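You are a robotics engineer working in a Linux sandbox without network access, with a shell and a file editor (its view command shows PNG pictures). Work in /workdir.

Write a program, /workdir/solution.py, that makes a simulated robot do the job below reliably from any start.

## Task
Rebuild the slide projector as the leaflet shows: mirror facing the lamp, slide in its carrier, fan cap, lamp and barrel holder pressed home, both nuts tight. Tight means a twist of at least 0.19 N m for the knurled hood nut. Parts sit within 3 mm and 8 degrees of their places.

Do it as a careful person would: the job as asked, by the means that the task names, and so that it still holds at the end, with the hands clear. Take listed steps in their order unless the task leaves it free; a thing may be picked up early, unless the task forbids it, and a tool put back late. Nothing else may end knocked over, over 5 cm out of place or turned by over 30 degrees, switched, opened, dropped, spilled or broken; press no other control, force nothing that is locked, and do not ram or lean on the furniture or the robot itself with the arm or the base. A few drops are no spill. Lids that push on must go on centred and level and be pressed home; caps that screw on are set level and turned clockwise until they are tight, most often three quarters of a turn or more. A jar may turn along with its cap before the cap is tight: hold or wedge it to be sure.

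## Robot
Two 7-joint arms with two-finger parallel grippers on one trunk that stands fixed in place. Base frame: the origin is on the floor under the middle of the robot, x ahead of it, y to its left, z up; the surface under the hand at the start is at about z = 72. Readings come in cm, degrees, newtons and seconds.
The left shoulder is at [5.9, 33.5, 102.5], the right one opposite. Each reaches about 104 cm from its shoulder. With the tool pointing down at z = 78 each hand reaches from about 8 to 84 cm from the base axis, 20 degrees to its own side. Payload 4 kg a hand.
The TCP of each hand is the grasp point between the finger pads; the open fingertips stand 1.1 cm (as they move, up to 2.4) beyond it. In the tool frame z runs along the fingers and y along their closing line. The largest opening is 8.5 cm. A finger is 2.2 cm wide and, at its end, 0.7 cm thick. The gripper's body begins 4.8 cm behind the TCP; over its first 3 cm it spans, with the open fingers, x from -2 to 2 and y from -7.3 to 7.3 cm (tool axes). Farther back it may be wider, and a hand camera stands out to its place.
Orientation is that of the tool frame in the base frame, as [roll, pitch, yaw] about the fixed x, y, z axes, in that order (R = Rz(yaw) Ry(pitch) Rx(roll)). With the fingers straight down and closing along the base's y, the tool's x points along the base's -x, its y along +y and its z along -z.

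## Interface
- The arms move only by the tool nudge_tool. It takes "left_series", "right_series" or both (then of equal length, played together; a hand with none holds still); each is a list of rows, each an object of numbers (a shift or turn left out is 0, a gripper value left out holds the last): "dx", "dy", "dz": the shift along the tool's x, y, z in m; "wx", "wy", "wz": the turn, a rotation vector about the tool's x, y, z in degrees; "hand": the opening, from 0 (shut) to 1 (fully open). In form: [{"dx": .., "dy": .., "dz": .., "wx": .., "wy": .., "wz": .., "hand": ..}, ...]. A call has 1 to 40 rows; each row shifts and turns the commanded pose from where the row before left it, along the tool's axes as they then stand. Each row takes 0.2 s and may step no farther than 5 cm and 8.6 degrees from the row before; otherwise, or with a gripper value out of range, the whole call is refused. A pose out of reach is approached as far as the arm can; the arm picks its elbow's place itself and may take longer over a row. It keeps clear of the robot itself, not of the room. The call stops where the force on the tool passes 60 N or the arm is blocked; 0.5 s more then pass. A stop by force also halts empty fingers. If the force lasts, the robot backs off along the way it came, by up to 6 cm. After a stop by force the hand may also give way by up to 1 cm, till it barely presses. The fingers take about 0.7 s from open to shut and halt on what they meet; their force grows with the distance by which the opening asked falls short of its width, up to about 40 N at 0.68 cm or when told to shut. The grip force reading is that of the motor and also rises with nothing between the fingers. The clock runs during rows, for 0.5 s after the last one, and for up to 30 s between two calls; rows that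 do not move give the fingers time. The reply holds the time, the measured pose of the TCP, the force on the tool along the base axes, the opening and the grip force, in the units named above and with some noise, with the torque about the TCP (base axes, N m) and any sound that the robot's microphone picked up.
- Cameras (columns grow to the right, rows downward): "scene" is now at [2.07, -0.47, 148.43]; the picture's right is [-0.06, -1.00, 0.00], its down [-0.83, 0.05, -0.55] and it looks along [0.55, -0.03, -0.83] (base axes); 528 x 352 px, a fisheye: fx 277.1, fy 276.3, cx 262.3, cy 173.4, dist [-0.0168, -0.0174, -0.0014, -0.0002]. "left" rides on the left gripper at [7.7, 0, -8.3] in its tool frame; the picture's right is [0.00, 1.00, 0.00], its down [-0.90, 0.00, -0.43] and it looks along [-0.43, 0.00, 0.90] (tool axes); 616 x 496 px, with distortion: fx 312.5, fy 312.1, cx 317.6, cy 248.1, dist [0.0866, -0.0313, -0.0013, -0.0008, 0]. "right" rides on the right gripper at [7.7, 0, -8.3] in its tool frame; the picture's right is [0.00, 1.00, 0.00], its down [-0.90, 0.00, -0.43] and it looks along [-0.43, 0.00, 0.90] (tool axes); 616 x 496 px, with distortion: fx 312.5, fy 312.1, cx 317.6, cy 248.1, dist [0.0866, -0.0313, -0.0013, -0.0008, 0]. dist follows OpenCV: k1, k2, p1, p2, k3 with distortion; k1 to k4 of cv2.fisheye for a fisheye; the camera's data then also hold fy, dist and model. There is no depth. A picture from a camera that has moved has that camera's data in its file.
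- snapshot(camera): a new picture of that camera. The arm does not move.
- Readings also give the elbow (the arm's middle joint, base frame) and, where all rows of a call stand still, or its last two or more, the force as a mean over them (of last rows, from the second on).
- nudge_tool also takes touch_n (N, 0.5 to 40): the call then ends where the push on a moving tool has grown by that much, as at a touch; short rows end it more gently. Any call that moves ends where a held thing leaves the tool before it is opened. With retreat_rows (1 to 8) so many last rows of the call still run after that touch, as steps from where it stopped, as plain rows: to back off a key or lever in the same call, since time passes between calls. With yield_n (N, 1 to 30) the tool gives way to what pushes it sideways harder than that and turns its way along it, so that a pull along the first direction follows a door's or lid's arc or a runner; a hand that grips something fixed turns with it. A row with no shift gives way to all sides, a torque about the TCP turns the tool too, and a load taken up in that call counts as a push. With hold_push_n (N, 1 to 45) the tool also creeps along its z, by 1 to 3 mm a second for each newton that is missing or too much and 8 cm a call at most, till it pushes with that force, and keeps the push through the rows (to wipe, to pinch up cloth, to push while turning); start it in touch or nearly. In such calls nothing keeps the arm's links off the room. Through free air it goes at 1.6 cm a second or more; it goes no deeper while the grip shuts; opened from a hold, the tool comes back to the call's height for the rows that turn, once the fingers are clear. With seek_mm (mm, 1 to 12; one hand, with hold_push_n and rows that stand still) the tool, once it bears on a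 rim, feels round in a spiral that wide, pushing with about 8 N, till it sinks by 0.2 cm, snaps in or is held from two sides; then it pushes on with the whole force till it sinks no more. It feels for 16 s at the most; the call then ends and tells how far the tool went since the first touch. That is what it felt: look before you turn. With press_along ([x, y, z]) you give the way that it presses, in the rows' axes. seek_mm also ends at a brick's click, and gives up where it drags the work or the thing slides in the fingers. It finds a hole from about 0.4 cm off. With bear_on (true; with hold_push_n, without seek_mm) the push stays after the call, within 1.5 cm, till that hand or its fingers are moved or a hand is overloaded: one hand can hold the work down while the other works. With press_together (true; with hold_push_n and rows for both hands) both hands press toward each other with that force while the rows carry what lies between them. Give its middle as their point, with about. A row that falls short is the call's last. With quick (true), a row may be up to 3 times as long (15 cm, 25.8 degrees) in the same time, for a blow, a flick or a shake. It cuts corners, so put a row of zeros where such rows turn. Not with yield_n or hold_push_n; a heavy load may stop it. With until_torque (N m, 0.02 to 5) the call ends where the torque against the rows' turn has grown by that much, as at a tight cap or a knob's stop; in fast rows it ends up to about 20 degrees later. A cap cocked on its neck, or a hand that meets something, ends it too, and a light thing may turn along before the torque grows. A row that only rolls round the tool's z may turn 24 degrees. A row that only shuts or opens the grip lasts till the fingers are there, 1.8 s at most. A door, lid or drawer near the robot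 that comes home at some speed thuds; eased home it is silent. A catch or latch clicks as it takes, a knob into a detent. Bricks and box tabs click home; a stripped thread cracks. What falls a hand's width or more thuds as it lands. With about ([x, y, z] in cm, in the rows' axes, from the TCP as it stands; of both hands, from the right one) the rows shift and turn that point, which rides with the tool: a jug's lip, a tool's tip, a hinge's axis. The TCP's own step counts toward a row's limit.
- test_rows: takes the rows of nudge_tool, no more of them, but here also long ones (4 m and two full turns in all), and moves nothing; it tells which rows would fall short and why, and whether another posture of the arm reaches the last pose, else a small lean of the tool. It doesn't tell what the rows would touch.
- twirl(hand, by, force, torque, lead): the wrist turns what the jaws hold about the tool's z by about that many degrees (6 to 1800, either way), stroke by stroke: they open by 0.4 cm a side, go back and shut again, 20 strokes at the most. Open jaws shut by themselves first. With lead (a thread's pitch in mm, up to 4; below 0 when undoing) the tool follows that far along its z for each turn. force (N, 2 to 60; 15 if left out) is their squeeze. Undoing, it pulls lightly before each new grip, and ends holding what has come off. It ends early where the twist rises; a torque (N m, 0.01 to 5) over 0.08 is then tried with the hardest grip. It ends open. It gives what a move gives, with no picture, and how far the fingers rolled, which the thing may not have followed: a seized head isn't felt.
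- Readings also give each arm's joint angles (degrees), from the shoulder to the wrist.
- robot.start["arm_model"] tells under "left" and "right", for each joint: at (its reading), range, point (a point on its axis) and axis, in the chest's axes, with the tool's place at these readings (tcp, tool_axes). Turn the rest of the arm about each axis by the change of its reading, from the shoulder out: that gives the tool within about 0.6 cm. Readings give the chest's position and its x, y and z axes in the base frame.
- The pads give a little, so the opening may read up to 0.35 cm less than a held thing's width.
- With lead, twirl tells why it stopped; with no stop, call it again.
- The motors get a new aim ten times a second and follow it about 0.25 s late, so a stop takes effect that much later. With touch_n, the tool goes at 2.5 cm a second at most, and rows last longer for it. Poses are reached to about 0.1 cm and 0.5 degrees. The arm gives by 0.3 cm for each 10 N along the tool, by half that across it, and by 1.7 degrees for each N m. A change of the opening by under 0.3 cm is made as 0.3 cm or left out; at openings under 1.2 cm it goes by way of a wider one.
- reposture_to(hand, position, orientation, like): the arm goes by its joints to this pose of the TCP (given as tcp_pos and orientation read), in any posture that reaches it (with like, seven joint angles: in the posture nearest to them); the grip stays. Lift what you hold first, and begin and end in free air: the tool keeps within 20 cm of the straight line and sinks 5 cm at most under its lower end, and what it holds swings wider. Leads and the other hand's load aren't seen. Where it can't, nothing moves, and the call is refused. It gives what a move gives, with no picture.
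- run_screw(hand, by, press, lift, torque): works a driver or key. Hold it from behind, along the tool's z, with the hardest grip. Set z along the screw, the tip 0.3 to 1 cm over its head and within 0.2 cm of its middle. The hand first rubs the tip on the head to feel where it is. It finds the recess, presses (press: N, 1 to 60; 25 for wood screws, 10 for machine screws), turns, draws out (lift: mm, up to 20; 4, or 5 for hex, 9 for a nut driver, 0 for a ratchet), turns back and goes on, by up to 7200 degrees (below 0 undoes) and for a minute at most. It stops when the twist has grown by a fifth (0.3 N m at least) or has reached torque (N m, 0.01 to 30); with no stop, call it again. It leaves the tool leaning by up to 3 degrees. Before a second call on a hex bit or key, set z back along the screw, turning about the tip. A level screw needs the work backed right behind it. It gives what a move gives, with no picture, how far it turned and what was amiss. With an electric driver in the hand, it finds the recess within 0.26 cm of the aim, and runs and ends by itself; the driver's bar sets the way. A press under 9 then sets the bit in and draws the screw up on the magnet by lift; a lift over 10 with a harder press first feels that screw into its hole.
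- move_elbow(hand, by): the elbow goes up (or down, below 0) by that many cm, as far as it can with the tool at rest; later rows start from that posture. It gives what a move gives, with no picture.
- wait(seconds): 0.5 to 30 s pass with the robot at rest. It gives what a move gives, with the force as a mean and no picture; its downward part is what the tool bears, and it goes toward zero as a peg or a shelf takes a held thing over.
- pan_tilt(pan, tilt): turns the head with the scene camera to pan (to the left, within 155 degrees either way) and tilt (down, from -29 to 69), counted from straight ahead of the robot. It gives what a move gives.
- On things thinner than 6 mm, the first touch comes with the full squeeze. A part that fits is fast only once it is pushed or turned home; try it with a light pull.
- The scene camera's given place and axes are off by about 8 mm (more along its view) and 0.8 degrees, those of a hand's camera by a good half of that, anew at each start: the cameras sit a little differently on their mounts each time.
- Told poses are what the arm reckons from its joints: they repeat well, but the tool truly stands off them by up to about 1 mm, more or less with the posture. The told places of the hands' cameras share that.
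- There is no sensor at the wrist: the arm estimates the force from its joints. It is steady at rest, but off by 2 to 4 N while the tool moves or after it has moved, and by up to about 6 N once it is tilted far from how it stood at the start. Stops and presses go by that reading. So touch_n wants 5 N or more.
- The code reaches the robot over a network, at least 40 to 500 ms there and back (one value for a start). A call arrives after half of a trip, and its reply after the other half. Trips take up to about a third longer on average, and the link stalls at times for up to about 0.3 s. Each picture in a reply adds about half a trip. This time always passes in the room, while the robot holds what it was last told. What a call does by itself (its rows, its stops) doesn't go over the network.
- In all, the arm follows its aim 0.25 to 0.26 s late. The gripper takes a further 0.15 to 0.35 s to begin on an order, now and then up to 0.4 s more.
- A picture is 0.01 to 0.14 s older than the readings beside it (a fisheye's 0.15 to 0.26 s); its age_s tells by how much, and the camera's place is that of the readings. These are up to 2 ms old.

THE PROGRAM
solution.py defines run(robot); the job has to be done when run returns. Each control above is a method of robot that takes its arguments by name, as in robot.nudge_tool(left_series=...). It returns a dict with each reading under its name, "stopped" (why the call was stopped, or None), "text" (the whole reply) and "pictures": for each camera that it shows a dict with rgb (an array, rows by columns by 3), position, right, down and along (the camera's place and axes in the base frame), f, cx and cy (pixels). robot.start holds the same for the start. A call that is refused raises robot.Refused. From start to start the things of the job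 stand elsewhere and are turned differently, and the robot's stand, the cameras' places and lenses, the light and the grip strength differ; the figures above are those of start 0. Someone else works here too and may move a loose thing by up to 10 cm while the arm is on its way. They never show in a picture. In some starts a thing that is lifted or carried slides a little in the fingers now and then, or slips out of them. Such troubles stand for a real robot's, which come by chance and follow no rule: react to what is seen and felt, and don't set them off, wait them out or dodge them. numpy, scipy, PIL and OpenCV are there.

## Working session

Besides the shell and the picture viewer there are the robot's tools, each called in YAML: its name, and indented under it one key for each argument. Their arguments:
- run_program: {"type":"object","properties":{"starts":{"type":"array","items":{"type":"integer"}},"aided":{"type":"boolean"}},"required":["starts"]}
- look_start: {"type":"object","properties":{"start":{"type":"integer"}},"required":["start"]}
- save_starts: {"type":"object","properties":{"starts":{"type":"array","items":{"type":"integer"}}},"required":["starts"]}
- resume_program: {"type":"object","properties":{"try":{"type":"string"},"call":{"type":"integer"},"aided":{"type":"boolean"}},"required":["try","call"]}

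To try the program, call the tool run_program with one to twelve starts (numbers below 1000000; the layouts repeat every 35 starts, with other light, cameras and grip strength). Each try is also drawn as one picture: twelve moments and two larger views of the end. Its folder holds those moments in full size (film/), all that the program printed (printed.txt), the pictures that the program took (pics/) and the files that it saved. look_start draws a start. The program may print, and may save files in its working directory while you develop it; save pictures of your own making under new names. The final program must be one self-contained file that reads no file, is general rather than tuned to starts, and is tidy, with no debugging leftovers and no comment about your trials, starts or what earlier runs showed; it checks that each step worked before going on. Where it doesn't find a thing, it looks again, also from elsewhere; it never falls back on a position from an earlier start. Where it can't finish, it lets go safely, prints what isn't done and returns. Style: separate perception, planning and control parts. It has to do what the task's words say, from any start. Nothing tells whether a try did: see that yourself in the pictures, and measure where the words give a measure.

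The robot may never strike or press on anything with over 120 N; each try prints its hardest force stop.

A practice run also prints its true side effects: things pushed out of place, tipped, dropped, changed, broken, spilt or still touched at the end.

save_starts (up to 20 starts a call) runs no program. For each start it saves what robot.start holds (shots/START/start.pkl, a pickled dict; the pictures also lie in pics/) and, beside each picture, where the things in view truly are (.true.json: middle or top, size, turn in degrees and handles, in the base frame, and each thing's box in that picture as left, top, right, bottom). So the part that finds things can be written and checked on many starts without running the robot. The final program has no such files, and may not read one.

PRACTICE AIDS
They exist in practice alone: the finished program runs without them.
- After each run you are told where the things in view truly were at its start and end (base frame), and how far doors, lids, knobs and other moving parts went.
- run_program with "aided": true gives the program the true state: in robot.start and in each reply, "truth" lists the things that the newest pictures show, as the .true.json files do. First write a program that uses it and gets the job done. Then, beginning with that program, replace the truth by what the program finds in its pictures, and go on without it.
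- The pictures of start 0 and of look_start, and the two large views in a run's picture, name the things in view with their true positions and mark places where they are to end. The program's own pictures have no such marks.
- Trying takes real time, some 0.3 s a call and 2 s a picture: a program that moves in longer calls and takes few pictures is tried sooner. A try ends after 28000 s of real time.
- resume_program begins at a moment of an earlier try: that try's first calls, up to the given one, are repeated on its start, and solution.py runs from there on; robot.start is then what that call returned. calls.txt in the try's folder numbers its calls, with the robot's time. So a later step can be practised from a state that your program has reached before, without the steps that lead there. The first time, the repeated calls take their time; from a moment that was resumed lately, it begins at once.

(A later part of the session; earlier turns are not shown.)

```bash
cd /workdir; cat src/40_search.py src/45_world.py
```

```text
# ======================================================================================
# Perception: the search for things
# ======================================================================================

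CELL = 0.5
BENCH_GRID = np.dstack(np.meshgrid(np.arange(20, 106, CELL), np.arange(-72, 72, CELL), indexing="ij"))


def relief(world, without):
    """The height of the table or of the known things on it, over the bench grid."""
    heights = np.full(BENCH_GRID.shape[:2], world.level, np.float32)
    for thing in world.known(without):
        points = apply(thing.pose, thing.kind.shape.cloud)
        cells = np.round((points[:, :2] - BENCH_GRID[0, 0]) / CELL).astype(int)
        np.maximum.at(heights, tuple(np.clip(cells, 0, np.subtract(heights.shape, 1)).T), points[:, 2])
    return cv2.morphologyEx(heights, cv2.MORPH_CLOSE, np.ones((3, 3)))


def likely_places(thing, views, world, count):
    """The points on the relief over which the views show a patch of the thing's colour."""
    kind = thing.kind
    extent = np.ptp(np.vstack([s.points for s in kind.shape.solids if s.colour == kind.mark]), axis=0)
    ground = np.dstack([BENCH_GRID, relief(world, [thing])])
    total, weight = np.zeros((2, *ground.shape[:2]), np.float32)
    for view in views:
        window = Window(view, world, [thing], view.eye + view.pose[:3, 2], 1.0, 170)
        pixels = window.project(ground + Z * min(0.6 * extent.min(), 0.6 * extent[2])) + window.half
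        seen = sample(np.float32(window.visible), pixels) * (abs(pixels - window.half).max(-1) < window.half)
        total += seen * sample(np.maximum(window.evidence(kind.mark), 0), pixels)
        weight += seen
    width = 0.35 * np.sort(extent)[1] / CELL
    inner, outer = (cv2.GaussianBlur(total, (0, 0), blur) / (cv2.GaussianBlur(weight, (0, 0), blur) + 0.5)
                    for blur in (width, 2.5 * width))
    patches = inner - 1.3 * outer
    peaks = patches == cv2.dilate(patches, np.ones((2 * int(2 * width) + 3,) * 2))
    peaks &= patches > max(0.005, 0.25 * patches.max())
    peaks &= ground[..., 2] < relief(world, [thing, *world.loose()]) + 0.3
    return ground[peaks][np.argsort(-patches[peaks])[:count]]


def best_views(views, point, count):
    """The views that show the point largest, those in which the fingers hide it last."""
    def rank(view):
        around = point + 1.5 * np.vstack([np.eye(3)[:2], -np.eye(3)[:2], Z])
        return view.in_sight(around, [view.fingers]).mean() / np.linalg.norm(view.eye - point)
    ranks = [rank(view) for view in views]
    return [views[k] for k in np.argsort(ranks)[::-1][:count] if ranks[k] > 0]


def upright(down):
    """The least turn that makes this direction point down."""
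    axis = np.cross(down, -Z)
    return turn(unit(axis) if np.linalg.norm(axis) > 1e-6 else X, angle_between(down, -Z))


def resting_turns(kind):
    step = np.clip(60 / kind.shape.radius, 4, 15)
    return [turn(Z, yaw) @ upright(down) for down in kind.downs
            for yaw in np.arange(0, 360 / (kind.folds if abs(down[2]) > 0.999 else 1), step)]


def grain(shape):
    """The size of a pixel, in cm, that is fine enough for judging this shape by its colours."""
    return min(shape.radius / 16, 0.2 + shape.radius / 50)


def windows_on(thing, middle, views, world, margin):
    size = grain(thing.kind.shape)
    half = int(1.2 * (thing.kind.shape.radius + margin) / size)
    return [Window(view, world, [thing], middle, half * size / np.linalg.norm(view.eye - middle), half)
            for view in views]


def slide_stencils(thing, place, turns, views, world):
    """For each turn the resting pose near a place whose colours suit the views best; the best first."""
    shape = thing.kind.shape
    margin, half = min(0.6 * shape.radius + 0.8, 7), int(1.2 * shape.radius / grain(shape))
    middle = place + Z * shape.half_size.min()
    windows = windows_on(thing, middle, views, world, margin)
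    across = np.arange(-margin, margin, grain(shape))
    shifts = np.array(list(product(across, across, np.arange(-1.2, 1.21, 0.4)))).reshape(-1, 7, 3)
    pixels = [window.project(middle + shifts) + window.half - half for window in windows]
    worth = {colour: np.clip(np.mean(shape.skin[2] == colour), 0.01, 1) ** -0.5 for colour in shape.colours}
    found = []
    for rotation in turns:
        pose = pose_of(middle, rotation[:3, :3]) @ shift(*-shape.middle)
        rise = Z * (place[2] - apply(pose, shape.corners)[:, 2].min())
        score = 0
        for window, at in zip(windows, pixels):
            matches = sum(worth[colour] * cv2.matchTemplate(window.evidence(colour), stencil, cv2.TM_CCORR)
                          for colour, stencil in window.stencils(shape, pose, half).items())
            score = score + sample(matches, at + window.project(middle + rise))
        score = score * (1 - 0.12 * abs(shifts[..., 2]))
        found.append((score.max(), shift(*shifts.reshape(-1, 3)[score.argmax()] + rise) @ pose))
    return [pose for score, pose in sorted(found, key=lambda entry: -entry[0]) if score > 0]


def shortlist(poses, count):
    """The first few poses, and the first for each side that may be down."""
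    sides = [tuple(pose[2, :3].round(1) + 0.0) for pose in poses]
    return [pose for k, pose in enumerate(poses) if k < count or sides[k] not in sides[:k]]


def coarse_poses(thing, place, turns, views, world, count):
    """Slide the stencils twice, since their perspective is right only near where they start."""
    poses = slide_stencils(thing, place, turns, views, world)
    if poses:
        place = np.r_[apply(poses[0], thing.kind.shape.middle)[:2], place[2]]
        poses = slide_stencils(thing, place, shortlist(poses, 4 * count), views, world)
    return shortlist(poses, count)


def colour_agreement(thing, pose, views, world):
    """The mean evidence for the thing's colours where the pose puts them."""
    total = area = 0.0
    for window in windows_on(thing, apply(pose, thing.kind.shape.middle), views, world, 0):
        for colour, stencil in window.stencils(thing.kind.shape, pose).items():
            total, area = total + (stencil * window.evidence(colour)).sum(), area + (stencil * window.visible).sum()
    return total / (area + 10)


def footing(thing, pose, world):
    """Near 1 where the thing stands on the table or a fixture and reaches into nothing, else less."""
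    points = apply(pose, thing.kind.shape.cloud)
    gaps = {other: other.kind.shape.gap_to(apply(inverse(other.pose), points), 3) for other in world.known([thing])}
    afloat = min([points[:, 2].min() - world.level] + [gaps[other] for other in world.known([thing, *world.loose()])])
    return 1 / (1 + (max(abs(afloat), -min(gaps.values(), default=0)) / 0.9) ** 4)


def refine(thing, pose, views, world, spread=None):
    """Fit the edges from a rough pose, and weigh the colours and the footing there."""
    if not views:
        return Fit(pose)
    tilt = min(12, 40 / thing.kind.shape.radius ** 1.5)
    pixel = min(np.linalg.norm(view.eye - pose[:3, 3]) / view.focal[0] for view in views)
    reaches = np.geomspace(np.clip(0.6 / pixel, 6, 10), 2, 6)
    spread = spread or (1, 1, 0.5, tilt, tilt, 10)
    fit = fit_edges(thing.kind.shape, pose, views, spread, reaches, world.screens([thing]))
    fit.colours = colour_agreement(thing, fit.pose, views, world)
    if thing in world.loose():
        fit.footing = footing(thing, fit.pose, world)
    return fit


def best_of(fits):
    return max(fits, key=lambda fit: fit.merit, default=Fit())


def fit_near(thing, place, views, world):
    """The best fit of the thing as it rests near a place."""
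    views = best_views(views, place + Z, 3)
    poses = coarse_poses(thing, place, resting_turns(thing.kind), views, world, 5) if views else []
    return best_of(refine(thing, pose, views, world) for pose in poses)


def fit_leaning(thing, place, views, world):
    """The best fit of the thing near a place in any attitude, as when it leans on something."""
    turns = Rotation.random(600 // min(thing.kind.folds, 4), 0).as_matrix()
    poses = slide_stencils(thing, place, [pose_of(rotation=rotation) for rotation in turns], views, world)
    return best_of(refine(thing, pose, views, world) for pose in poses[:80])


def measure(thing, views, world):
    """The best fit of a thing in close views of the place where it is believed to be."""
    if thing.carrier is not None:
        return best_of(refine(thing, shift(z=proud) @ thing.pose, views, world) for proud in (0, 0.35, 0.8))
    foot = np.r_[thing.middle[:2], apply(thing.pose, thing.kind.shape.corners)[:, 2].min()]
    fit = best_of([refine(thing, thing.pose, views, world), fit_near(thing, foot, views, world)])
    if thing in world.parts and not fit.convinces and fit.colours > 0:
        foot[:2] = apply(fit.pose, thing.kind.shape.middle)[:2]
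        fit = best_of([fit, fit_leaning(thing, foot, views, world)])
    return fit


def follow(fixture, views, world, play):
    """Fit the base or the rack, which may have crept by about play; tells whether it still seems to be there."""
    spread = (play, play, 0.04, 0.03, 0.03, 2 * play)
    fit = fit_edges(fixture.kind.shape, fixture.pose, views, spread, (6, 4, 3, 2, 2), world.screens([fixture]))
    if fit.support > 0.35:
        world.move(fixture, fit.pose)
    fixture.doubted = fit.support < 0.3 and fit.seen > 300
    return not fixture.doubted


def search(thing, views, world, refuted=()):
    """The best fit of the thing anywhere in the views but at the refuted places."""
    places = [place for place in likely_places(thing, views, world, 4 + len(refuted))
              if all(np.linalg.norm(place[:2] - other[:2]) > 2.5 for other in refuted)]
    return best_of(fit_near(thing, place, views, world) for place in places[:4])


def search_rack(plate, views, world):
    """The plate's fit in the rack, when the free slots are shared out among all the missing plates."""
    missing = [part for part in world.parts if part.kind in PLATES and part.pose is None]
    fits = [[Fit() for _ in RACK_SLOTS] for _ in missing]
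    for (row, part), (column, (slot, half)) in product(enumerate(missing), enumerate(RACK_SLOTS)):
        pose = world.rack.pose @ slot
        if part.kind.shape.half_size[0] < half and all(apart(pose, thing.pose)[0] > 1 for thing in world.known()):
            fits[row][column] = refine(part, pose, best_views(views, pose[:3, 3], 3), world, (0.2, 0.2, 0.1, 1, 2, 2))
    _, columns = linear_sum_assignment([[fit.merit for fit in row] for row in fits], maximize=True)
    return fits[missing.index(plate)][columns[missing.index(plate)]]


def disc_contrast(thing, face, radii, view, world):
    """How much a disc on a face, whose z is its normal, stands out from its rim; None if that is hidden."""
    circle = rotations(Z, np.arange(0, 360, 10)) @ X
    rings = apply(face, np.multiply.outer(radii, circle))
    seen = np.all([view.in_sight(ring, [view.fingers, *world.screens([thing])]) for ring in rings], 0)
    if seen.sum() < 6 or unit(view.eye - face[:3, 3]) @ face[:3, 2] < 0.25:
        return None
    inner, rim = np.log(sample(view.soft, view.project(rings[:, seen])) + 8)
    return np.median(abs(inner - rim).max(-1))


def is_reversed(part, views, world):
    """Whether the mirror's pane or the cap's hole is on the other side than its pose says."""
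    if part.kind is MIRROR:
        faces, radii, usual = [turn(Y, 90 * side) @ shift(z=0.32) for side in (1, -1)], (1.6, 2.2), 0.2
    elif part.kind is CAP:
        faces, radii, usual = [turn(X, 180), shift(z=1.18)], (0.1, 0.55), 0.4
    else:
        return False
    votes = 0.0
    for (face, side), view in product(zip(faces, (1, -1)), views):
        contrast = disc_contrast(part, part.pose @ face, radii, view, world)
        votes += 0 if contrast is None else side * (contrast - usual)
    return votes < 0


def reverse(part, world):
    """Note that the part is the other way round; the plates in the rack all face the same way."""
    middle = shift(*part.kind.shape.middle)
    flip = middle @ turn(X, 180) @ inverse(middle) if part.kind is CAP else turn(Z, 180)
    for thing in world.known():
        if thing is part or thing.carrier is part.carrier is world.rack:
            thing.pose = thing.pose @ flip


def settled(kind, pose):
    """The pose without the slight tilt by which it may differ from one of rest."""
    down, rests = -pose[2, :3], [*np.eye(3), *-np.eye(3)]
    if kind.rolls:
        rests = [np.r_[np.hypot(*d[:2]) * unit(down[:2]), d[2]] for d in kind.downs]
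    rest = min(rests, key=lambda d: angle_between(d, down))
    if angle_between(rest, down) > 3 + 6 / kind.shape.radius:
        return pose
    middle = shift(*apply(pose, kind.shape.middle))
    return middle @ upright(pose[:3, :3] @ rest) @ inverse(middle) @ pose


def fit_in_hand(part, hold, view, world):
    """The part's pose in the tool's frame; it may have slid between the pads, most likely downward, or swung."""
    shape, up = part.kind.shape, view.tool[2, :3] * (1, 0, 1)
    pinch, middle = shift(z=fingertip(view.gap) - 0.8), apply(hold, shape.middle)
    swing = np.r_[np.cross(np.radians(Y), middle - pinch[:3, 3]), Y]
    screens = [(other, inverse(view.tool) @ pose, margin) for other, pose, margin in world.screens()]

    def fit_from(drop, pitch):
        start = shift(*-drop * up) @ pinch @ turn(Y, pitch) @ inverse(pinch) @ hold
        ways = np.vstack([np.diag((0.3, 0.04, 0.3, 0.3, 0.2, 0.3)), 4 * np.sign(pitch) * swing])
        fit = fit_edges(shape, start, [view.from_tool()], ways, (8, 6, 4, 3, 2, 2), screens)
        colours = colour_agreement(part, view.tool @ fit.pose, [view], world)
        return fit.support + 0.7 * colours - 0.1 * apart(hold, fit.pose)[0] - 0.15 * (pitch != 0), fit

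    fits = [fit_from(drop, 0) for drop in (0, 0.35, 0.7)]
    if max(fit.support for _, fit in fits) < 0.55:
        fits += [fit_from(drop, pitch) for drop, pitch in product((-0.5, 0, 0.5, 1.1), (0, -7, 7, -16, 16))]
    _, fit = max(fits, key=lambda entry: entry[0])

    # One view tells distance poorly: a part that only looks a little nearer or farther has not moved.
    sight, move = unit(middle - view.camera.mount[:3, 3]), apply(fit.pose, shape.middle) - middle
    farther = move @ sight
    if abs(np.cross(move, sight)[1]) < 0.12 and abs(farther) < 0.5:
        fit.pose = shift(*-farther * sight) @ fit.pose
    return fit


def turn_to_pins(lamp, views, world):
    """The lamp's pose, turned about its axis to where the views show its pins."""
    scores = []
    for angle in range(0, 180, 2):
        pose, score = lamp.pose @ turn(Z, angle), 0.0
        screens = [(LAMP_BODY, pose, 0.02), *world.screens([lamp])]
        for view in views:
            fit = fit_edges(LAMP_PINS, pose, [view], (0.07, 0.07, 0.07, 0.01, 0.01, 0.01), (3, 2), screens)
            score += fit.support * fit.seen / (fit.seen + 15)
        scores.append(score)
    return lamp.pose @ turn(Z, 2 * gaussian_filter1d(scores, 1.5, mode="wrap").argmax())


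def find_leaflet(views, world):
    """The leaflet stands behind the base; it only matters as something to keep clear of."""
    pose = world.base.pose @ shift(3, 32)
    near = best_views(views, apply(pose, (0, -10, 2)), 4)
    turns = [turn(Z, yaw) @ pose for yaw in range(-6, 7, 2)]
    pose = (coarse_poses(world.leaflet, pose[:3, 3], turns, near, world, 2) + [pose])[0]
    pose[2, 3] = world.level
    return fit_edges(LEAFLET.shape, pose, near, (2, 2, 0.01, 0.01, 0.01, 2), (12, 9, 6, 4)).pose


# ======================================================================================
# Perception: what is believed about the bench
# ======================================================================================

@dataclass(eq=False)
class Thing:
    """One thing on the bench; it has no pose while it is unseen or in a hand."""
    kind: Kind
    pose: np.ndarray = None
    carrier: object = None      # the base or the rack, if it sits in one of them
    fast: bool = False          # it has been pressed home or screwed tight
    doubted: bool = False       # the latest look did not show it at its pose
    rescues: int = 0            # how often it was tried to get it out of a tight spot

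    @property
    def middle(self):
        return apply(self.pose, self.kind.shape.middle)


class World:
    """The table's height and all the things on it."""

    def __init__(self):
        self.level = 72.0
        self.bench, self.leaflet, self.base, self.board, self.rack = map(Thing, (BENCH, LEAFLET, BASE, BOARD, RACK))
        self.parts = [Thing(kind) for kind in (HOOD, *PLATES, WHEEL, CARRIER, HOLDER, LAMP, BARREL, CAP, NUT, NUT)]
        self.balked = []        # the tool's poses at setbacks; others are preferred from then on

    def known(self, without=()):
        return [thing for thing in (self.leaflet, self.base, self.board, self.rack, *self.parts)
                if thing.pose is not None and thing not in without]

    def loose(self):
        return [part for part in self.parts if part.carrier is None]

    def neighbours(self, part, reach):
        """The other loose parts within reach of this one, the nearest first."""
        points = apply(part.pose, part.kind.shape.cloud)
        gaps = {other: other.kind.shape.gap_to(apply(inverse(other.pose), points), reach)
                for other in self.known([part]) if other in self.loose()}
        return sorted((other for other in gaps if gaps[other] < reach), key=gaps.get)

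    def screens(self, without=()):
        """The known things, as they hide others."""
        return [(thing.kind.shape, thing.pose, -0.03) for thing in self.known(without)]

    def move(self, thing, pose):
        """Note a thing's new pose, and that of the parts that sit in it."""
        for part in self.known():
            if part.carrier is thing:
                part.pose = pose @ inverse(thing.pose) @ part.pose
        thing.pose = pose
```

```bash
cd /workdir; cat src/75_rig.py src/90_job.py
```

```text
# ======================================================================================
# Control: moving about and looking
# ======================================================================================

SURVEY = [(40, 37, 80), (70, 37, 97), (70, 12, 97), (40, 12, 80)]       # x, y outward and dip of the views
SECOND_SURVEY = [(42, 5, 70), (66, 3, 85), (80, 12, 105), (78, 32, 100), (58, 42, 75), (42, 26, 90)]


class Rig:
    """Both arms, one at work and one parked, and what their cameras have found."""

    def __init__(self, robot):
        self.arms = [Arm(robot, "left"), Arm(robot, "right")]
        self.world = World()

    def use(self, arm):
        """Park the other arm, so that this one has the bench to itself."""
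        for other in self.arms:
            if other is not arm:
                self.park(other)
        arm.parked = False
        return arm

    def park(self, arm):
        if not arm.parked:
            self.travel(arm, shift(36, arm.outward * 50, 102) @ turn(X, 180))
            arm.parked = True

    def arm_for(self, point):
        """The arm on that side; near the middle, the one that is at work."""
        return self.use(max(self.arms, key=lambda arm: arm.outward * point[1] - 14 * arm.parked))

    def travel(self, arm, pose):
        """Go to a pose by a way that keeps the hand and its load clear of everything."""
        joints, costs = arm.kinematics.solve(pose)
        way = plan_way(arm.kinematics, Obstacles(self.world), arm.body, (arm.pose, arm.joints), (pose, joints[0]))
        if way is None or not np.isfinite(costs[0]):
            raise Setback("there is no clear way")
        for stop in way:
            if not arm.go(*stop) and (arm.stopped or apart(arm.pose, stop[0])[0] > 1):
                if arm.load is not None and not arm.holding:
                    raise Setback(f"the {arm.load.kind.name} slipped from the fingers")
                raise Setback(f"the {arm.side} arm stopped on its way")

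    def survey(self, arm, stations):
        """Views of the bench from above, on this arm's side."""
        views = []
        self.use(arm)
        for x, y, dip in stations:
            try:
                self.travel(arm, viewing_pose((x, arm.outward * y, self.world.level), 38, 180, dip))
                views.append(arm.look())
            except Setback as setback:
                print(f"One view is left out: {setback}.")
        return views

    def look_at(self, arm, thing, count, distance=None):
        """Close views of a thing from different sides, as far as there is room for them."""
        views = []
        if arm.gap < FULL_GAP - 0.2:
            arm.set_gap(FULL_GAP)
        for _ in range(count):
            pose = plan_look(arm, self.world, thing, views, distance or 17 + 0.7 * thing.kind.shape.radius)
            if pose is not None:
                self.travel(arm, pose)
                views.append(arm.look())
        return views

    def get_bearings(self):
        """Look over the bench, calibrate both cameras on the base and find all the things; tells that it is done."""
        world, views = self.world, []
        for stations in (SURVEY, SECOND_SURVEY):
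            for arm in self.arms:
                own = self.survey(arm, stations)
                if not own:
                    raise Setback(f"the {arm.side} arm cannot look over the bench")
                learn_table_colour(own)
                find_pads(own)
                views += own
            fit = search(world.base, views, world)
            if fit.merit > SURE:
                break
        else:
            raise Setback("the projector base is not to be seen")
        world.base.pose = world.bench.pose = fit.pose
        world.leaflet.pose = find_leaflet(views, world)
        self.spot(world.parts[0], views)
        for arm in self.arms[::-1]:
            close = self.look_at(self.use(arm), world.base, 3, 26)
            if not close:
                raise Setback(f"the {arm.side} arm has no room to look at the base")
            world.base.pose = calibrate(close, world.base.pose, (6, 4, 3, 2, 2))
        world.level = world.base.pose[2, 3]
        world.base.pose = world.bench.pose = settled(BASE, world.base.pose)
        for thing in (world.board, world.rack, *world.parts):
            self.spot(thing, views)
        return True

    def spot(self, thing, views, refuted=(), least=FAINT):
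        """Search the views for a thing and note where it seems to be."""
        world = self.world
        thing.pose = thing.carrier = None
        if thing.kind in PLATES and world.rack.pose is not None:
            fit = search_rack(thing, views, world)
            if fit.merit > LIKELY or fit.suggests:
                thing.pose, thing.carrier = fit.pose, world.rack
                return
        fit = search(thing, views, world, refuted)
        thing.pose = fit.pose if fit.merit > least else None

    def locate(self, part):
        """Find a part and measure its pose from nearby."""
        world, refuted, surveys = self.world, [], [SURVEY, SECOND_SURVEY]
        for _ in range(8):
            if part.pose is None and surveys:
                arms, stations = sorted(self.arms, key=lambda arm: arm.parked), surveys.pop(0)
                self.spot(part, [view for arm in arms for view in self.survey(arm, stations)], refuted)
            if part.pose is None:
                continue
            views = self.look_at(self.arm_for(part.middle), part, 2)
            if part.carrier and not follow(part.carrier, views, world, 0.2):
                self.relocate(part.carrier)
                continue
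            fit = measure(part, views, world)
            if fit.convinces or part.carrier and fit.confirms:
                return self.take_note(part, fit.pose, views)
            refuted.append(part.middle)
            self.spot(part, views, refuted[:-1], LIKELY)
        raise Setback(f"the {part.kind.name} is not to be found")

    def take_note(self, part, pose, views):
        """Note a part's pose, which way round it is and what lies close by."""
        world = self.world
        pose = settled(part.kind, pose)
        part.pose = raised(pose, max(world.level - apply(pose, part.kind.shape.corners)[:, 2].min(), 0))
        if part.carrier is not world.base and is_reversed(part, views, world):
            reverse(part, world)
        if part.carrier is None:
            if part.kind is LAMP:
                part.pose = turn_to_pins(part, views, world)
            for other in world.neighbours(part, 4):
                fit = measure(other, views, world)
                if fit.convinces:
                    other.pose = fit.pose

    def relocate(self, fixture):
        """Find the base or the rack, after it was moved, as one with the parts that sit in it."""
        seats = {part: inverse(fixture.pose) @ part.pose for part in self.world.known() if part.carrier is fixture}
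        solids = [solid for part, seat in seats.items() for solid in moved(seat, part.kind.shape.solids)]
        shape = Shape(fixture.kind.shape.solids + solids, 0.3)
        whole = Thing(Kind(fixture.kind.name, shape, fixture.kind.mark), fixture.pose)
        pose, fixture.pose = fixture.pose, None
        for part in seats:
            part.pose = None
        try:
            self.locate(whole)
            pose, fixture.doubted = whole.pose, False
        finally:
            fixture.pose = pose
            for part, seat in seats.items():
                part.pose = pose @ seat


# ======================================================================================
# The job
# ======================================================================================

@dataclass(frozen=True, eq=False)
class Step:
    kind: Kind
    seat: np.ndarray        # the part's pose in the frame of the base
    depth: float            # how far above its seat it meets its guides
    slack: float            # how far above its seat it may stop before it is let go
    finish: str = None      # "press" or "screw"


STEPS = (Step(WHEEL, shift(FAN_X, 0, 4.2), 3.3, 0.9),
         Step(CAP, shift(FAN_X, 0, 6.7), 0.8, 0.45, "press"),
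         Step(LAMP, shift(LAMP_X, 0, 4.31), 1.0, 0.65, "press"),
         Step(MIRROR, shift(MIRROR_X, 0, OPTICAL_AXIS), 2.0, 0.9),
         Step(BRASS_LENS, shift(BRASS_X, 0, OPTICAL_AXIS), 2.0, 0.9),
         Step(GREEN_FILTER, shift(GREEN_X, 0, OPTICAL_AXIS), 2.0, 0.9),
         Step(STEEL_LENS, shift(STEEL_X, 0, OPTICAL_AXIS), 2.0, 0.9),
         Step(HOOD, shift(-4.28, 0, DECK), 7.6, 0.45),
         Step(NUT, shift(POST_X, POST_Y, 10.85), 1.0, 0.88, "screw"),
         Step(NUT, shift(POST_X, -POST_Y, 10.85), 1.0, 0.88, "screw"),
         Step(CARRIER, shift(CARRIER_X, 0, DECK), 2.2, 0.9),
         Step(SLIDE, shift(CARRIER_X, 0, OPTICAL_AXIS), 3.8, 0.9),
         Step(BARREL, shift(8.62, 0, OPTICAL_AXIS) @ turn(Y, 90), 1.3, 0.25),
         Step(HOLDER, shift(CRADLE_X, 0, 4.99), 1.2, 0.75, "press"))
MOST_MOVES, MOST_SETBACKS = 22, 10      # for one step


def misfit(part, goal):
    """The shift and the angle by which a part is off its goal."""
    if part.kind.folds > 2:
        angle = angle_between(part.pose[:3, 2], goal[:3, 2])
    else:
        angle = min(apart(part.pose @ alike, goal)[1] for alike in part.kind.alike)
    return part.middle - apply(goal, part.kind.shape.middle), angle


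def make_fast(rig, arm, part, goal, step):
    """Let go of a part that is in its seat, having screwed it tight first or pressing it home afterwards."""
    part.carrier = rig.world.base
    if step.finish == "screw":
        part.fast = tighten(arm)
    if arm is not None:
        arm.straight(arm.pose)
        let_go(arm)
    part.pose = goal
    if step.finish == "press":
        part.fast = press_home(rig, part, goal)


def advance(rig, part, step):
    """Look at the part and do the next thing it needs; tells whether it needs nothing more."""
    world = rig.world
    if world.base.doubted:
        rig.relocate(world.base)
    rig.locate(part)
    goal = world.base.pose @ step.seat
    offset, angle = misfit(part, goal)
    in_line = np.linalg.norm(offset[:2]) < (0.6 if part.fast else 0.3)
    if in_line and abs(offset[2]) < 0.3 and angle < (12 if part.fast else 7) and (part.fast or step.finish is None):
        part.pose, part.carrier = goal, world.base
        return True
    begun = step.finish is not None and in_line and offset[2] < step.slack + 0.1 and angle < 12
    if begun and step.finish == "press":
        make_fast(rig, None, part, goal, step)
        return False
    if begun:
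        part.pose = raised(goal, offset[2])
    transfer, final = plan_transfer(rig.arms, world, part, goal, step.finish == "screw")
    if transfer is None:
        make_room(rig, part)
    elif not final:
        put_aside(rig, part, transfer)
    else:
        grasp(rig, part, transfer)
        if not begun:
            lift(transfer.arm, world)
            insert(rig, transfer.arm, transfer.goal, step)
        make_fast(rig, transfer.arm, part, transfer.goal, step)
    return False


def persist(rig, attempt):
    """Repeat the attempt, clearing the hands after each setback, till it tells that it is done."""
    setbacks = 0
    for _ in range(MOST_MOVES):
        try:
            if attempt():
                return True
        except Setback as setback:
            print(f"Setback: {setback}.")
            for arm in rig.arms:
                if not arm.parked:
                    clear_hand(rig, arm)
            setbacks += 1
            if setbacks == MOST_SETBACKS:
                break
    return False


def run(robot):
    """Get the bearings, take the steps in their order and clear the hands."""
    rig, steps = Rig(robot), list(STEPS)
    parts = list(rig.world.parts)
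    try:
        going = persist(rig, rig.get_bearings)
        while going and steps:
            part = next(part for part in parts if part.kind is steps[0].kind)
            going = persist(rig, lambda: advance(rig, part, steps[0]))
            if going:
                parts.remove(part)
                steps.pop(0)
        for arm in rig.arms:
            rig.park(arm)
    except Setback as setback:
        print(f"Stopped: {setback}.")
    print("Not done: " + ", ".join(step.kind.name for step in steps) + "." if steps else "The projector is rebuilt.")
```

```bash
cd /workdir; cat src/70_arm.py src/80_hands.py
```

```text
# ======================================================================================
# Control: one arm
# ======================================================================================

ROW_NAMES = ("dx", "dy", "dz", "wx", "wy", "wz")


class Setback(Exception):
    """Something did not go as planned; the step can be tried afresh."""


class Arm:
    """Turns poses into the robot's calls and keeps the latest readings."""

    def __init__(self, robot, side):
        self.robot, self.side, self.reply = robot, side, robot.start
        chest = pose_of(robot.start["chest position"], np.transpose(robot.start["chest axes"]))
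        self.kinematics = Kinematics(robot.start["arm_model"][side], chest)
        self.outward = np.sign(self.kinematics.points[1, 1])
        self.camera = Camera()
        self.aim = self.pose        # the commanded pose, to which rows add
        self.parked = False
        self.load = None            # the thing in the fingers
        self.hold = None            # its pose in the tool's frame
        self.width = None           # its width between the pads

    def reading(self, name):
        return np.array(self.reply[f"{self.side}_{name}"], float)

    @property
    def pose(self):
        rotation = Rotation.from_euler("xyz", self.reading("orientation"), degrees=True)
        return pose_of(self.reading("tcp_pos"), rotation.as_matrix())

    @property
    def joints(self):
        return self.reading("joint angles")

    @property
    def gap(self):
        return float(self.reading("finger_gap"))

    @property
    def stopped(self):
        return self.reply.get("stopped")

    @property
    def holding(self):
        return self.load is not None and abs(self.gap - self.width + 0.1) < 0.5

    @property
    def body(self):
        """The hand and what it holds, in the tool's frame."""
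        hand = gripper(self.gap)
        return Shape(hand.solids + moved(self.hold, self.load.kind.shape.solids), 1.0) if self.load else hand

    def call(self, control, aim, **arguments):
        """Run a control; the robot drops its commanded pose where it did not get there."""
        try:
            self.reply = getattr(self.robot, control)(**arguments)
        except self.robot.Refused as refusal:
            raise Setback(f"the robot refused a move ({refusal})") from refusal
        arrived = aim is not None and not self.stopped and np.all(np.less(apart(aim, self.pose), (0.35, 1.2)))
        self.aim = aim if arrived else self.pose
        return arrived

    def rows(self, rows, aim, **options):
        return self.call("nudge_tool", aim, **{f"{self.side}_series": rows}, **options)

    def rows_to(self, pose, step):
        """The rows of a straight line to a pose, step cm each."""
        distance, angle = apart(self.aim, pose)
        count = int(np.clip(np.ceil(max(distance / step, angle / 7)), 1, 40))
        poses = between(self.aim, pose, np.linspace(0, 1, count + 1))
        moves = [inverse(before) @ after for before, after in zip(poses, poses[1:])]
        return [dict(zip(ROW_NAMES, np.r_[move[:3, 3] / 100, rotation_vector(move)].tolist())) for move in moves]

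    def straight(self, pose, step=4.0, **options):
        """Go in a straight line; tells if it arrived."""
        return self.rows(self.rows_to(pose, step), pose, **options)

    def go(self, pose, joints):
        """Go to a pose in free air: by a straight line if it is near, else by the joints, at need in two halves."""
        near = abs(joints - self.joints).max() <= SMALL_MOVE
        if near and self.straight(pose):
            return True
        if near and self.stopped:
            return False
        orientation = Rotation.from_matrix(pose[:3, :3]).as_euler("xyz", degrees=True)
        try:
            return self.call("reposture_to", pose, hand=self.side, position=pose[:3, 3].tolist(),
                             orientation=orientation.tolist(), like=joints.tolist())
        except Setback:
            if near:
                return False
        halfway = (self.joints + joints) / 2
        return self.go(self.kinematics.forward(halfway)[0], halfway) and self.go(pose, joints)

    def set_gap(self, gap):
        self.rows([{"hand": float(np.clip(gap / FULL_GAP, 0, 1))}], self.aim)

    def look(self):
        """A picture from this hand's camera, once the arm has come to rest."""
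        self.rows([{}], self.aim)
        return View(self.robot.snapshot(camera=self.side)["pictures"][self.side], self.camera, self.pose, self.gap)


# ======================================================================================
# Control: picking, seating, pressing and screwing
# ======================================================================================

TOUCH, STUCK = 7, 14        # the forces at which a descent and a lift end
RUB, EASE = 7, 14           # the pushes that drag a part along and that ease it into its guides
SNAP, HOME = 25, 33         # the pushes that take a part home, in the fingers and then under the fingertips
TIGHT, SAFE = 0.28, 0.45    # the twists (N m) to which a nut is run down and then made sure of


def come_down(arm, pose, gently):
    """Sink to a pose, slowly for the last cm that are given; tells if nothing was in the way."""
    if arm.pose[2, 3] > pose[2, 3] + gently + 0.3:
        arm.straight(raised(pose, gently), step=1.5, touch_n=12)
        if arm.stopped:
            return False
    arm.straight(pose, step=0.25, touch_n=TOUCH)
    return not arm.stopped


def rise(arm, height):
    arm.straight(raised(arm.aim, height), step=1.5)


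def push_down(arm, force, towards=None):
    """Push down with a force, on the spot or while going sideways till the tool is over or under a pose."""
    rows = [{}] * 10 if towards is None else arm.rows_to(raised(towards, arm.aim[2, 3] - towards[2, 3]), 0.3)
    arm.rows(rows + [{}] * 2, None, hold_push_n=force, press_along=(-arm.pose[2, :3]).tolist())


def check_grip(arm):
    if not arm.holding:
        raise Setback(f"the {arm.load.kind.name} is not in the fingers")


def grasp(rig, part, transfer):
    """Come down over the part, after a last look, and shut the fingers on it."""
    arm, world, tool_in_part = rig.use(transfer.arm), rig.world, inverse(transfer.hold)
    rig.travel(arm, raised(transfer.start @ tool_in_part, HOVER))
    fit = refine(part, transfer.start, [arm.look()], world, (0.3, 0.3, 0.08, 1, 1, 3))
    if fit.support < 0.4 or apart(fit.pose, transfer.start)[0] > 0.6:
        raise Setback(f"the {part.kind.name} is no longer where it was")
    tool = settled(part.kind, fit.pose) @ tool_in_part
    arm.set_gap(transfer.width + transfer.play)
    if not come_down(arm, tool, 1.2) and arm.pose[2, 3] > tool[2, 3] + 0.25:
        raise Setback(f"the fingers met something above the {part.kind.name}")
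    arm.set_gap(0)
    arm.load, arm.hold, arm.width = part, transfer.hold, transfer.width
    part.pose, part.carrier, part.fast = None, None, False
    check_grip(arm)


def lift(arm, world):
    """Raise the held part clear of its place; one that is stuck is left there."""
    start, name = arm.aim, arm.load.kind.name
    arm.straight(raised(start, headroom(arm, world, start)), step=1.5, touch_n=STUCK)
    if arm.stopped and arm.holding and arm.pose[2, 3] < start[2, 3] + 2:
        come_down(arm, start, 2)
        let_go(arm)
        raise Setback(f"the {name} is stuck")
    watch_load(arm, world)


def headroom(arm, world, tool):
    """How far above this pose the hand and its load are well clear of everything."""
    obstacles, body = Obstacles(world), arm.body
    return next((h for h in np.arange(4, 14, 0.5) if obstacles.clearance(body, raised(tool, h), 2.5) >= 2.5), 14)


def watch_load(arm, world):
    """Look at the held part and note how it sits in the fingers now."""
    view = arm.look()
    check_grip(arm)
    fit = fit_in_hand(arm.load, arm.hold, view, world)
    if fit.support > 0.35 + 0.15 * min(apart(fit.pose, arm.hold)[0], 1):
        arm.hold = fit.pose
    return view


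def sight_base(arm, world, views):
    """Fit the base in the views of the very arm that is about to work on it."""
    for view in views:
        view.load = [(arm.load.kind.shape, view.tool @ arm.hold, 0.05)]
    if not follow(world.base, views, world, 0.08):
        raise Setback("the base is no longer where it was")


def let_go(arm):
    part, arm.load = arm.load, None
    part.pose = arm.pose @ arm.hold
    arm.set_gap(max(arm.width + RELEASE_PLAY, arm.gap))
    rise(arm, HOVER)


def set_down(rig, arm, goal):
    """Put the held part on the table."""
    rig.travel(arm, raised(goal @ inverse(arm.hold), 4))
    watch_load(arm, rig.world)
    come_down(arm, raised(goal @ inverse(arm.hold), -0.3), 1.1)
    let_go(arm)


def put_aside(rig, part, transfer):
    grasp(rig, part, transfer)
    lift(transfer.arm, rig.world)
    set_down(rig, transfer.arm, transfer.goal)


def drag(rig, arm, part, tool, way):
    """Draw the part along under the shut fingertips."""
    rig.world.balked.append(tool)
    arm.set_gap(0)
    rig.travel(arm, raised(tool, 4))
    come_down(arm, raised(tool, -0.3), 1.8)
    push_down(arm, RUB, shift(*way) @ tool)
    rise(arm, HOVER)
    part.pose, part.carrier = shift(*way) @ part.pose, None


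def make_room(rig, part):
    """Put aside a loose part that crowds this one, or the part itself; dragging takes turns with makeshift grasps."""
    world = rig.world
    for other in world.neighbours(part, 2.5):
        rig.locate(other)
        transfer = plan_aside(rig.arms, world, other, cramped=False)
        if transfer is not None:
            return put_aside(rig, other, transfer)
    transfer, arm = plan_aside(rig.arms, world, part, cramped=True), rig.arm_for(part.middle)
    part.rescues += 1
    if transfer is None or transfer.cost > MAKESHIFT and (part.rescues + part.kind.rolls) % 2:
        plan = plan_drag(arm, world, part)
        if plan is not None:
            return drag(rig, arm, part, *plan)
    if transfer is None:
        raise Setback(f"there is no way to take hold of the {part.kind.name}")
    return put_aside(rig, part, transfer)


def has_reached(arm, tool, slack):
    miss = arm.pose[:3, 3] - tool[:3, 3]
    return miss[2] < slack and np.linalg.norm(miss[:2]) < 0.4


def twist_in(arm, world, tool, slack):
    """Turn the held lamp to and fro under a light push till its pins drop in; returns the seated tool's pose."""
    obstacles, lamp = Obstacles(world), tool @ arm.hold
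    for yaw in np.r_[3:16:3, -3:-16:-3]:
        turned = lamp @ turn(Z, yaw) @ inverse(arm.hold)
        if not has_reached(arm, tool, slack) and obstacles.clearance(gripper(arm.gap), turned, 0.1) > 0:
            tool = turned
            push_down(arm, EASE, tool)
    return tool


def insert(rig, arm, goal, step):
    """Lower the held part into its seat; where it catches on a rim, lift it and aim a little to one side."""
    world, part = rig.world, arm.load
    seat = inverse(world.base.pose) @ goal

    def seated_tool():
        return world.base.pose @ seat @ inverse(arm.hold)

    rig.travel(arm, raised(seated_tool(), max(headroom(arm, world, seated_tool()), step.depth + 4)))
    views = [watch_load(arm, world)]
    sight_base(arm, world, views)
    if not arm.straight(raised(seated_tool(), step.depth + 1.2), step=1.5, touch_n=12) and arm.stopped:
        raise Setback(f"the {part.kind.name} met something above its seat")
    sight_base(arm, world, views + [watch_load(arm, world)])
    shifts, trial = trial_shifts(arm.pose)[:5 if part.kind is LAMP else None], 0
    for _ in shifts:
        tool = shift(*shifts[trial]) @ seated_tool()
        arm.straight(raised(tool, step.depth + 0.6))
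        come_down(arm, raised(tool, -0.3), step.depth + 1)
        if step.finish is not None or not has_reached(arm, tool, 0.3):
            push_down(arm, EASE)
        if part.kind is LAMP:
            tool = twist_in(arm, world, tool, step.slack)
        if has_reached(arm, tool, step.slack):
            if step.finish == "press":
                arm.straight(raised(arm.aim, tool[2, 3] - 0.4 - arm.aim[2, 3]), step=0.1, touch_n=SNAP)
            return
        rise(arm, tool[2, 3] + step.depth + 0.8 - arm.aim[2, 3])
        hold = arm.hold
        watch_load(arm, world)
        trial = 0 if apart(hold, arm.hold)[0] > 0.2 else trial + 1
    raise Setback(f"the {part.kind.name} does not go in")


def tighten(arm):
    """Run the held nut down and then turn it a little farther; tells whether it came tight."""
    for _ in range(4):
        arm.call("twirl", None, hand=arm.side, by=1080, force=15, torque=TIGHT, lead=1.0)
        if arm.stopped:
            break
    if not any(sign in (arm.stopped or "") for sign in ("twist", "too hard")):
        return False
    arm.call("twirl", None, hand=arm.side, by=60, force=15, torque=SAFE, lead=1.0)
    return True


def clear_hand(rig, arm):
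    """After a setback, put a held part aside, or note where a lost one may lie, and lift the hand."""
    world, part = rig.world, arm.load
    world.balked.append(arm.pose)
    if part is not None and not arm.holding:
        pose = arm.pose @ arm.hold
        below = np.r_[apply(pose, part.kind.shape.middle)[:2], world.level]
        part.pose, arm.load = lying_at(part.kind, pose, below), None
        arm.set_gap(arm.width + RELEASE_PLAY)
    rise(arm, headroom(arm, world, arm.aim))
    if arm.load is not None:
        try:
            set_down(rig, arm, plan_rest(arm, world))
        except Setback:
            if arm.holding:
                come_down(arm, raised(arm.aim, world.level - apply(arm.aim, arm.body.corners)[:, 2].min()), 3)
            let_go(arm)


def press_home(rig, part, goal):
    """Press on the part's top with the shut fingertips; tells whether that top then is where it belongs."""
    arm, world = rig.arm_for(part.middle), rig.world
    top = apply(goal, (0, 0, part.kind.shape.corners[:, 2].max()))
    obstacles = Obstacles(world, [part])
    poses = np.array([shift(*top) @ turn(Z, yaw) @ turn(X, 180) @ shift(z=-fingertip(0)) for yaw in range(0, 360, 15)])
    tool = handiest(arm, poses, 0, lambda pose: obstacles.clearance(gripper(0), pose, 0.2) >= 0.2)
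    if tool is None:
        raise Setback(f"there is no room to press on the {part.kind.name}")
    arm.set_gap(0)
    rig.travel(arm, raised(tool, 4))
    if not come_down(arm, raised(tool, -0.6), 1.8):
        push_down(arm, HOME)
    proud = arm.pose[2, 3] - tool[2, 3]
    rise(arm, HOVER + 2)
    return abs(proud) < 0.22
```

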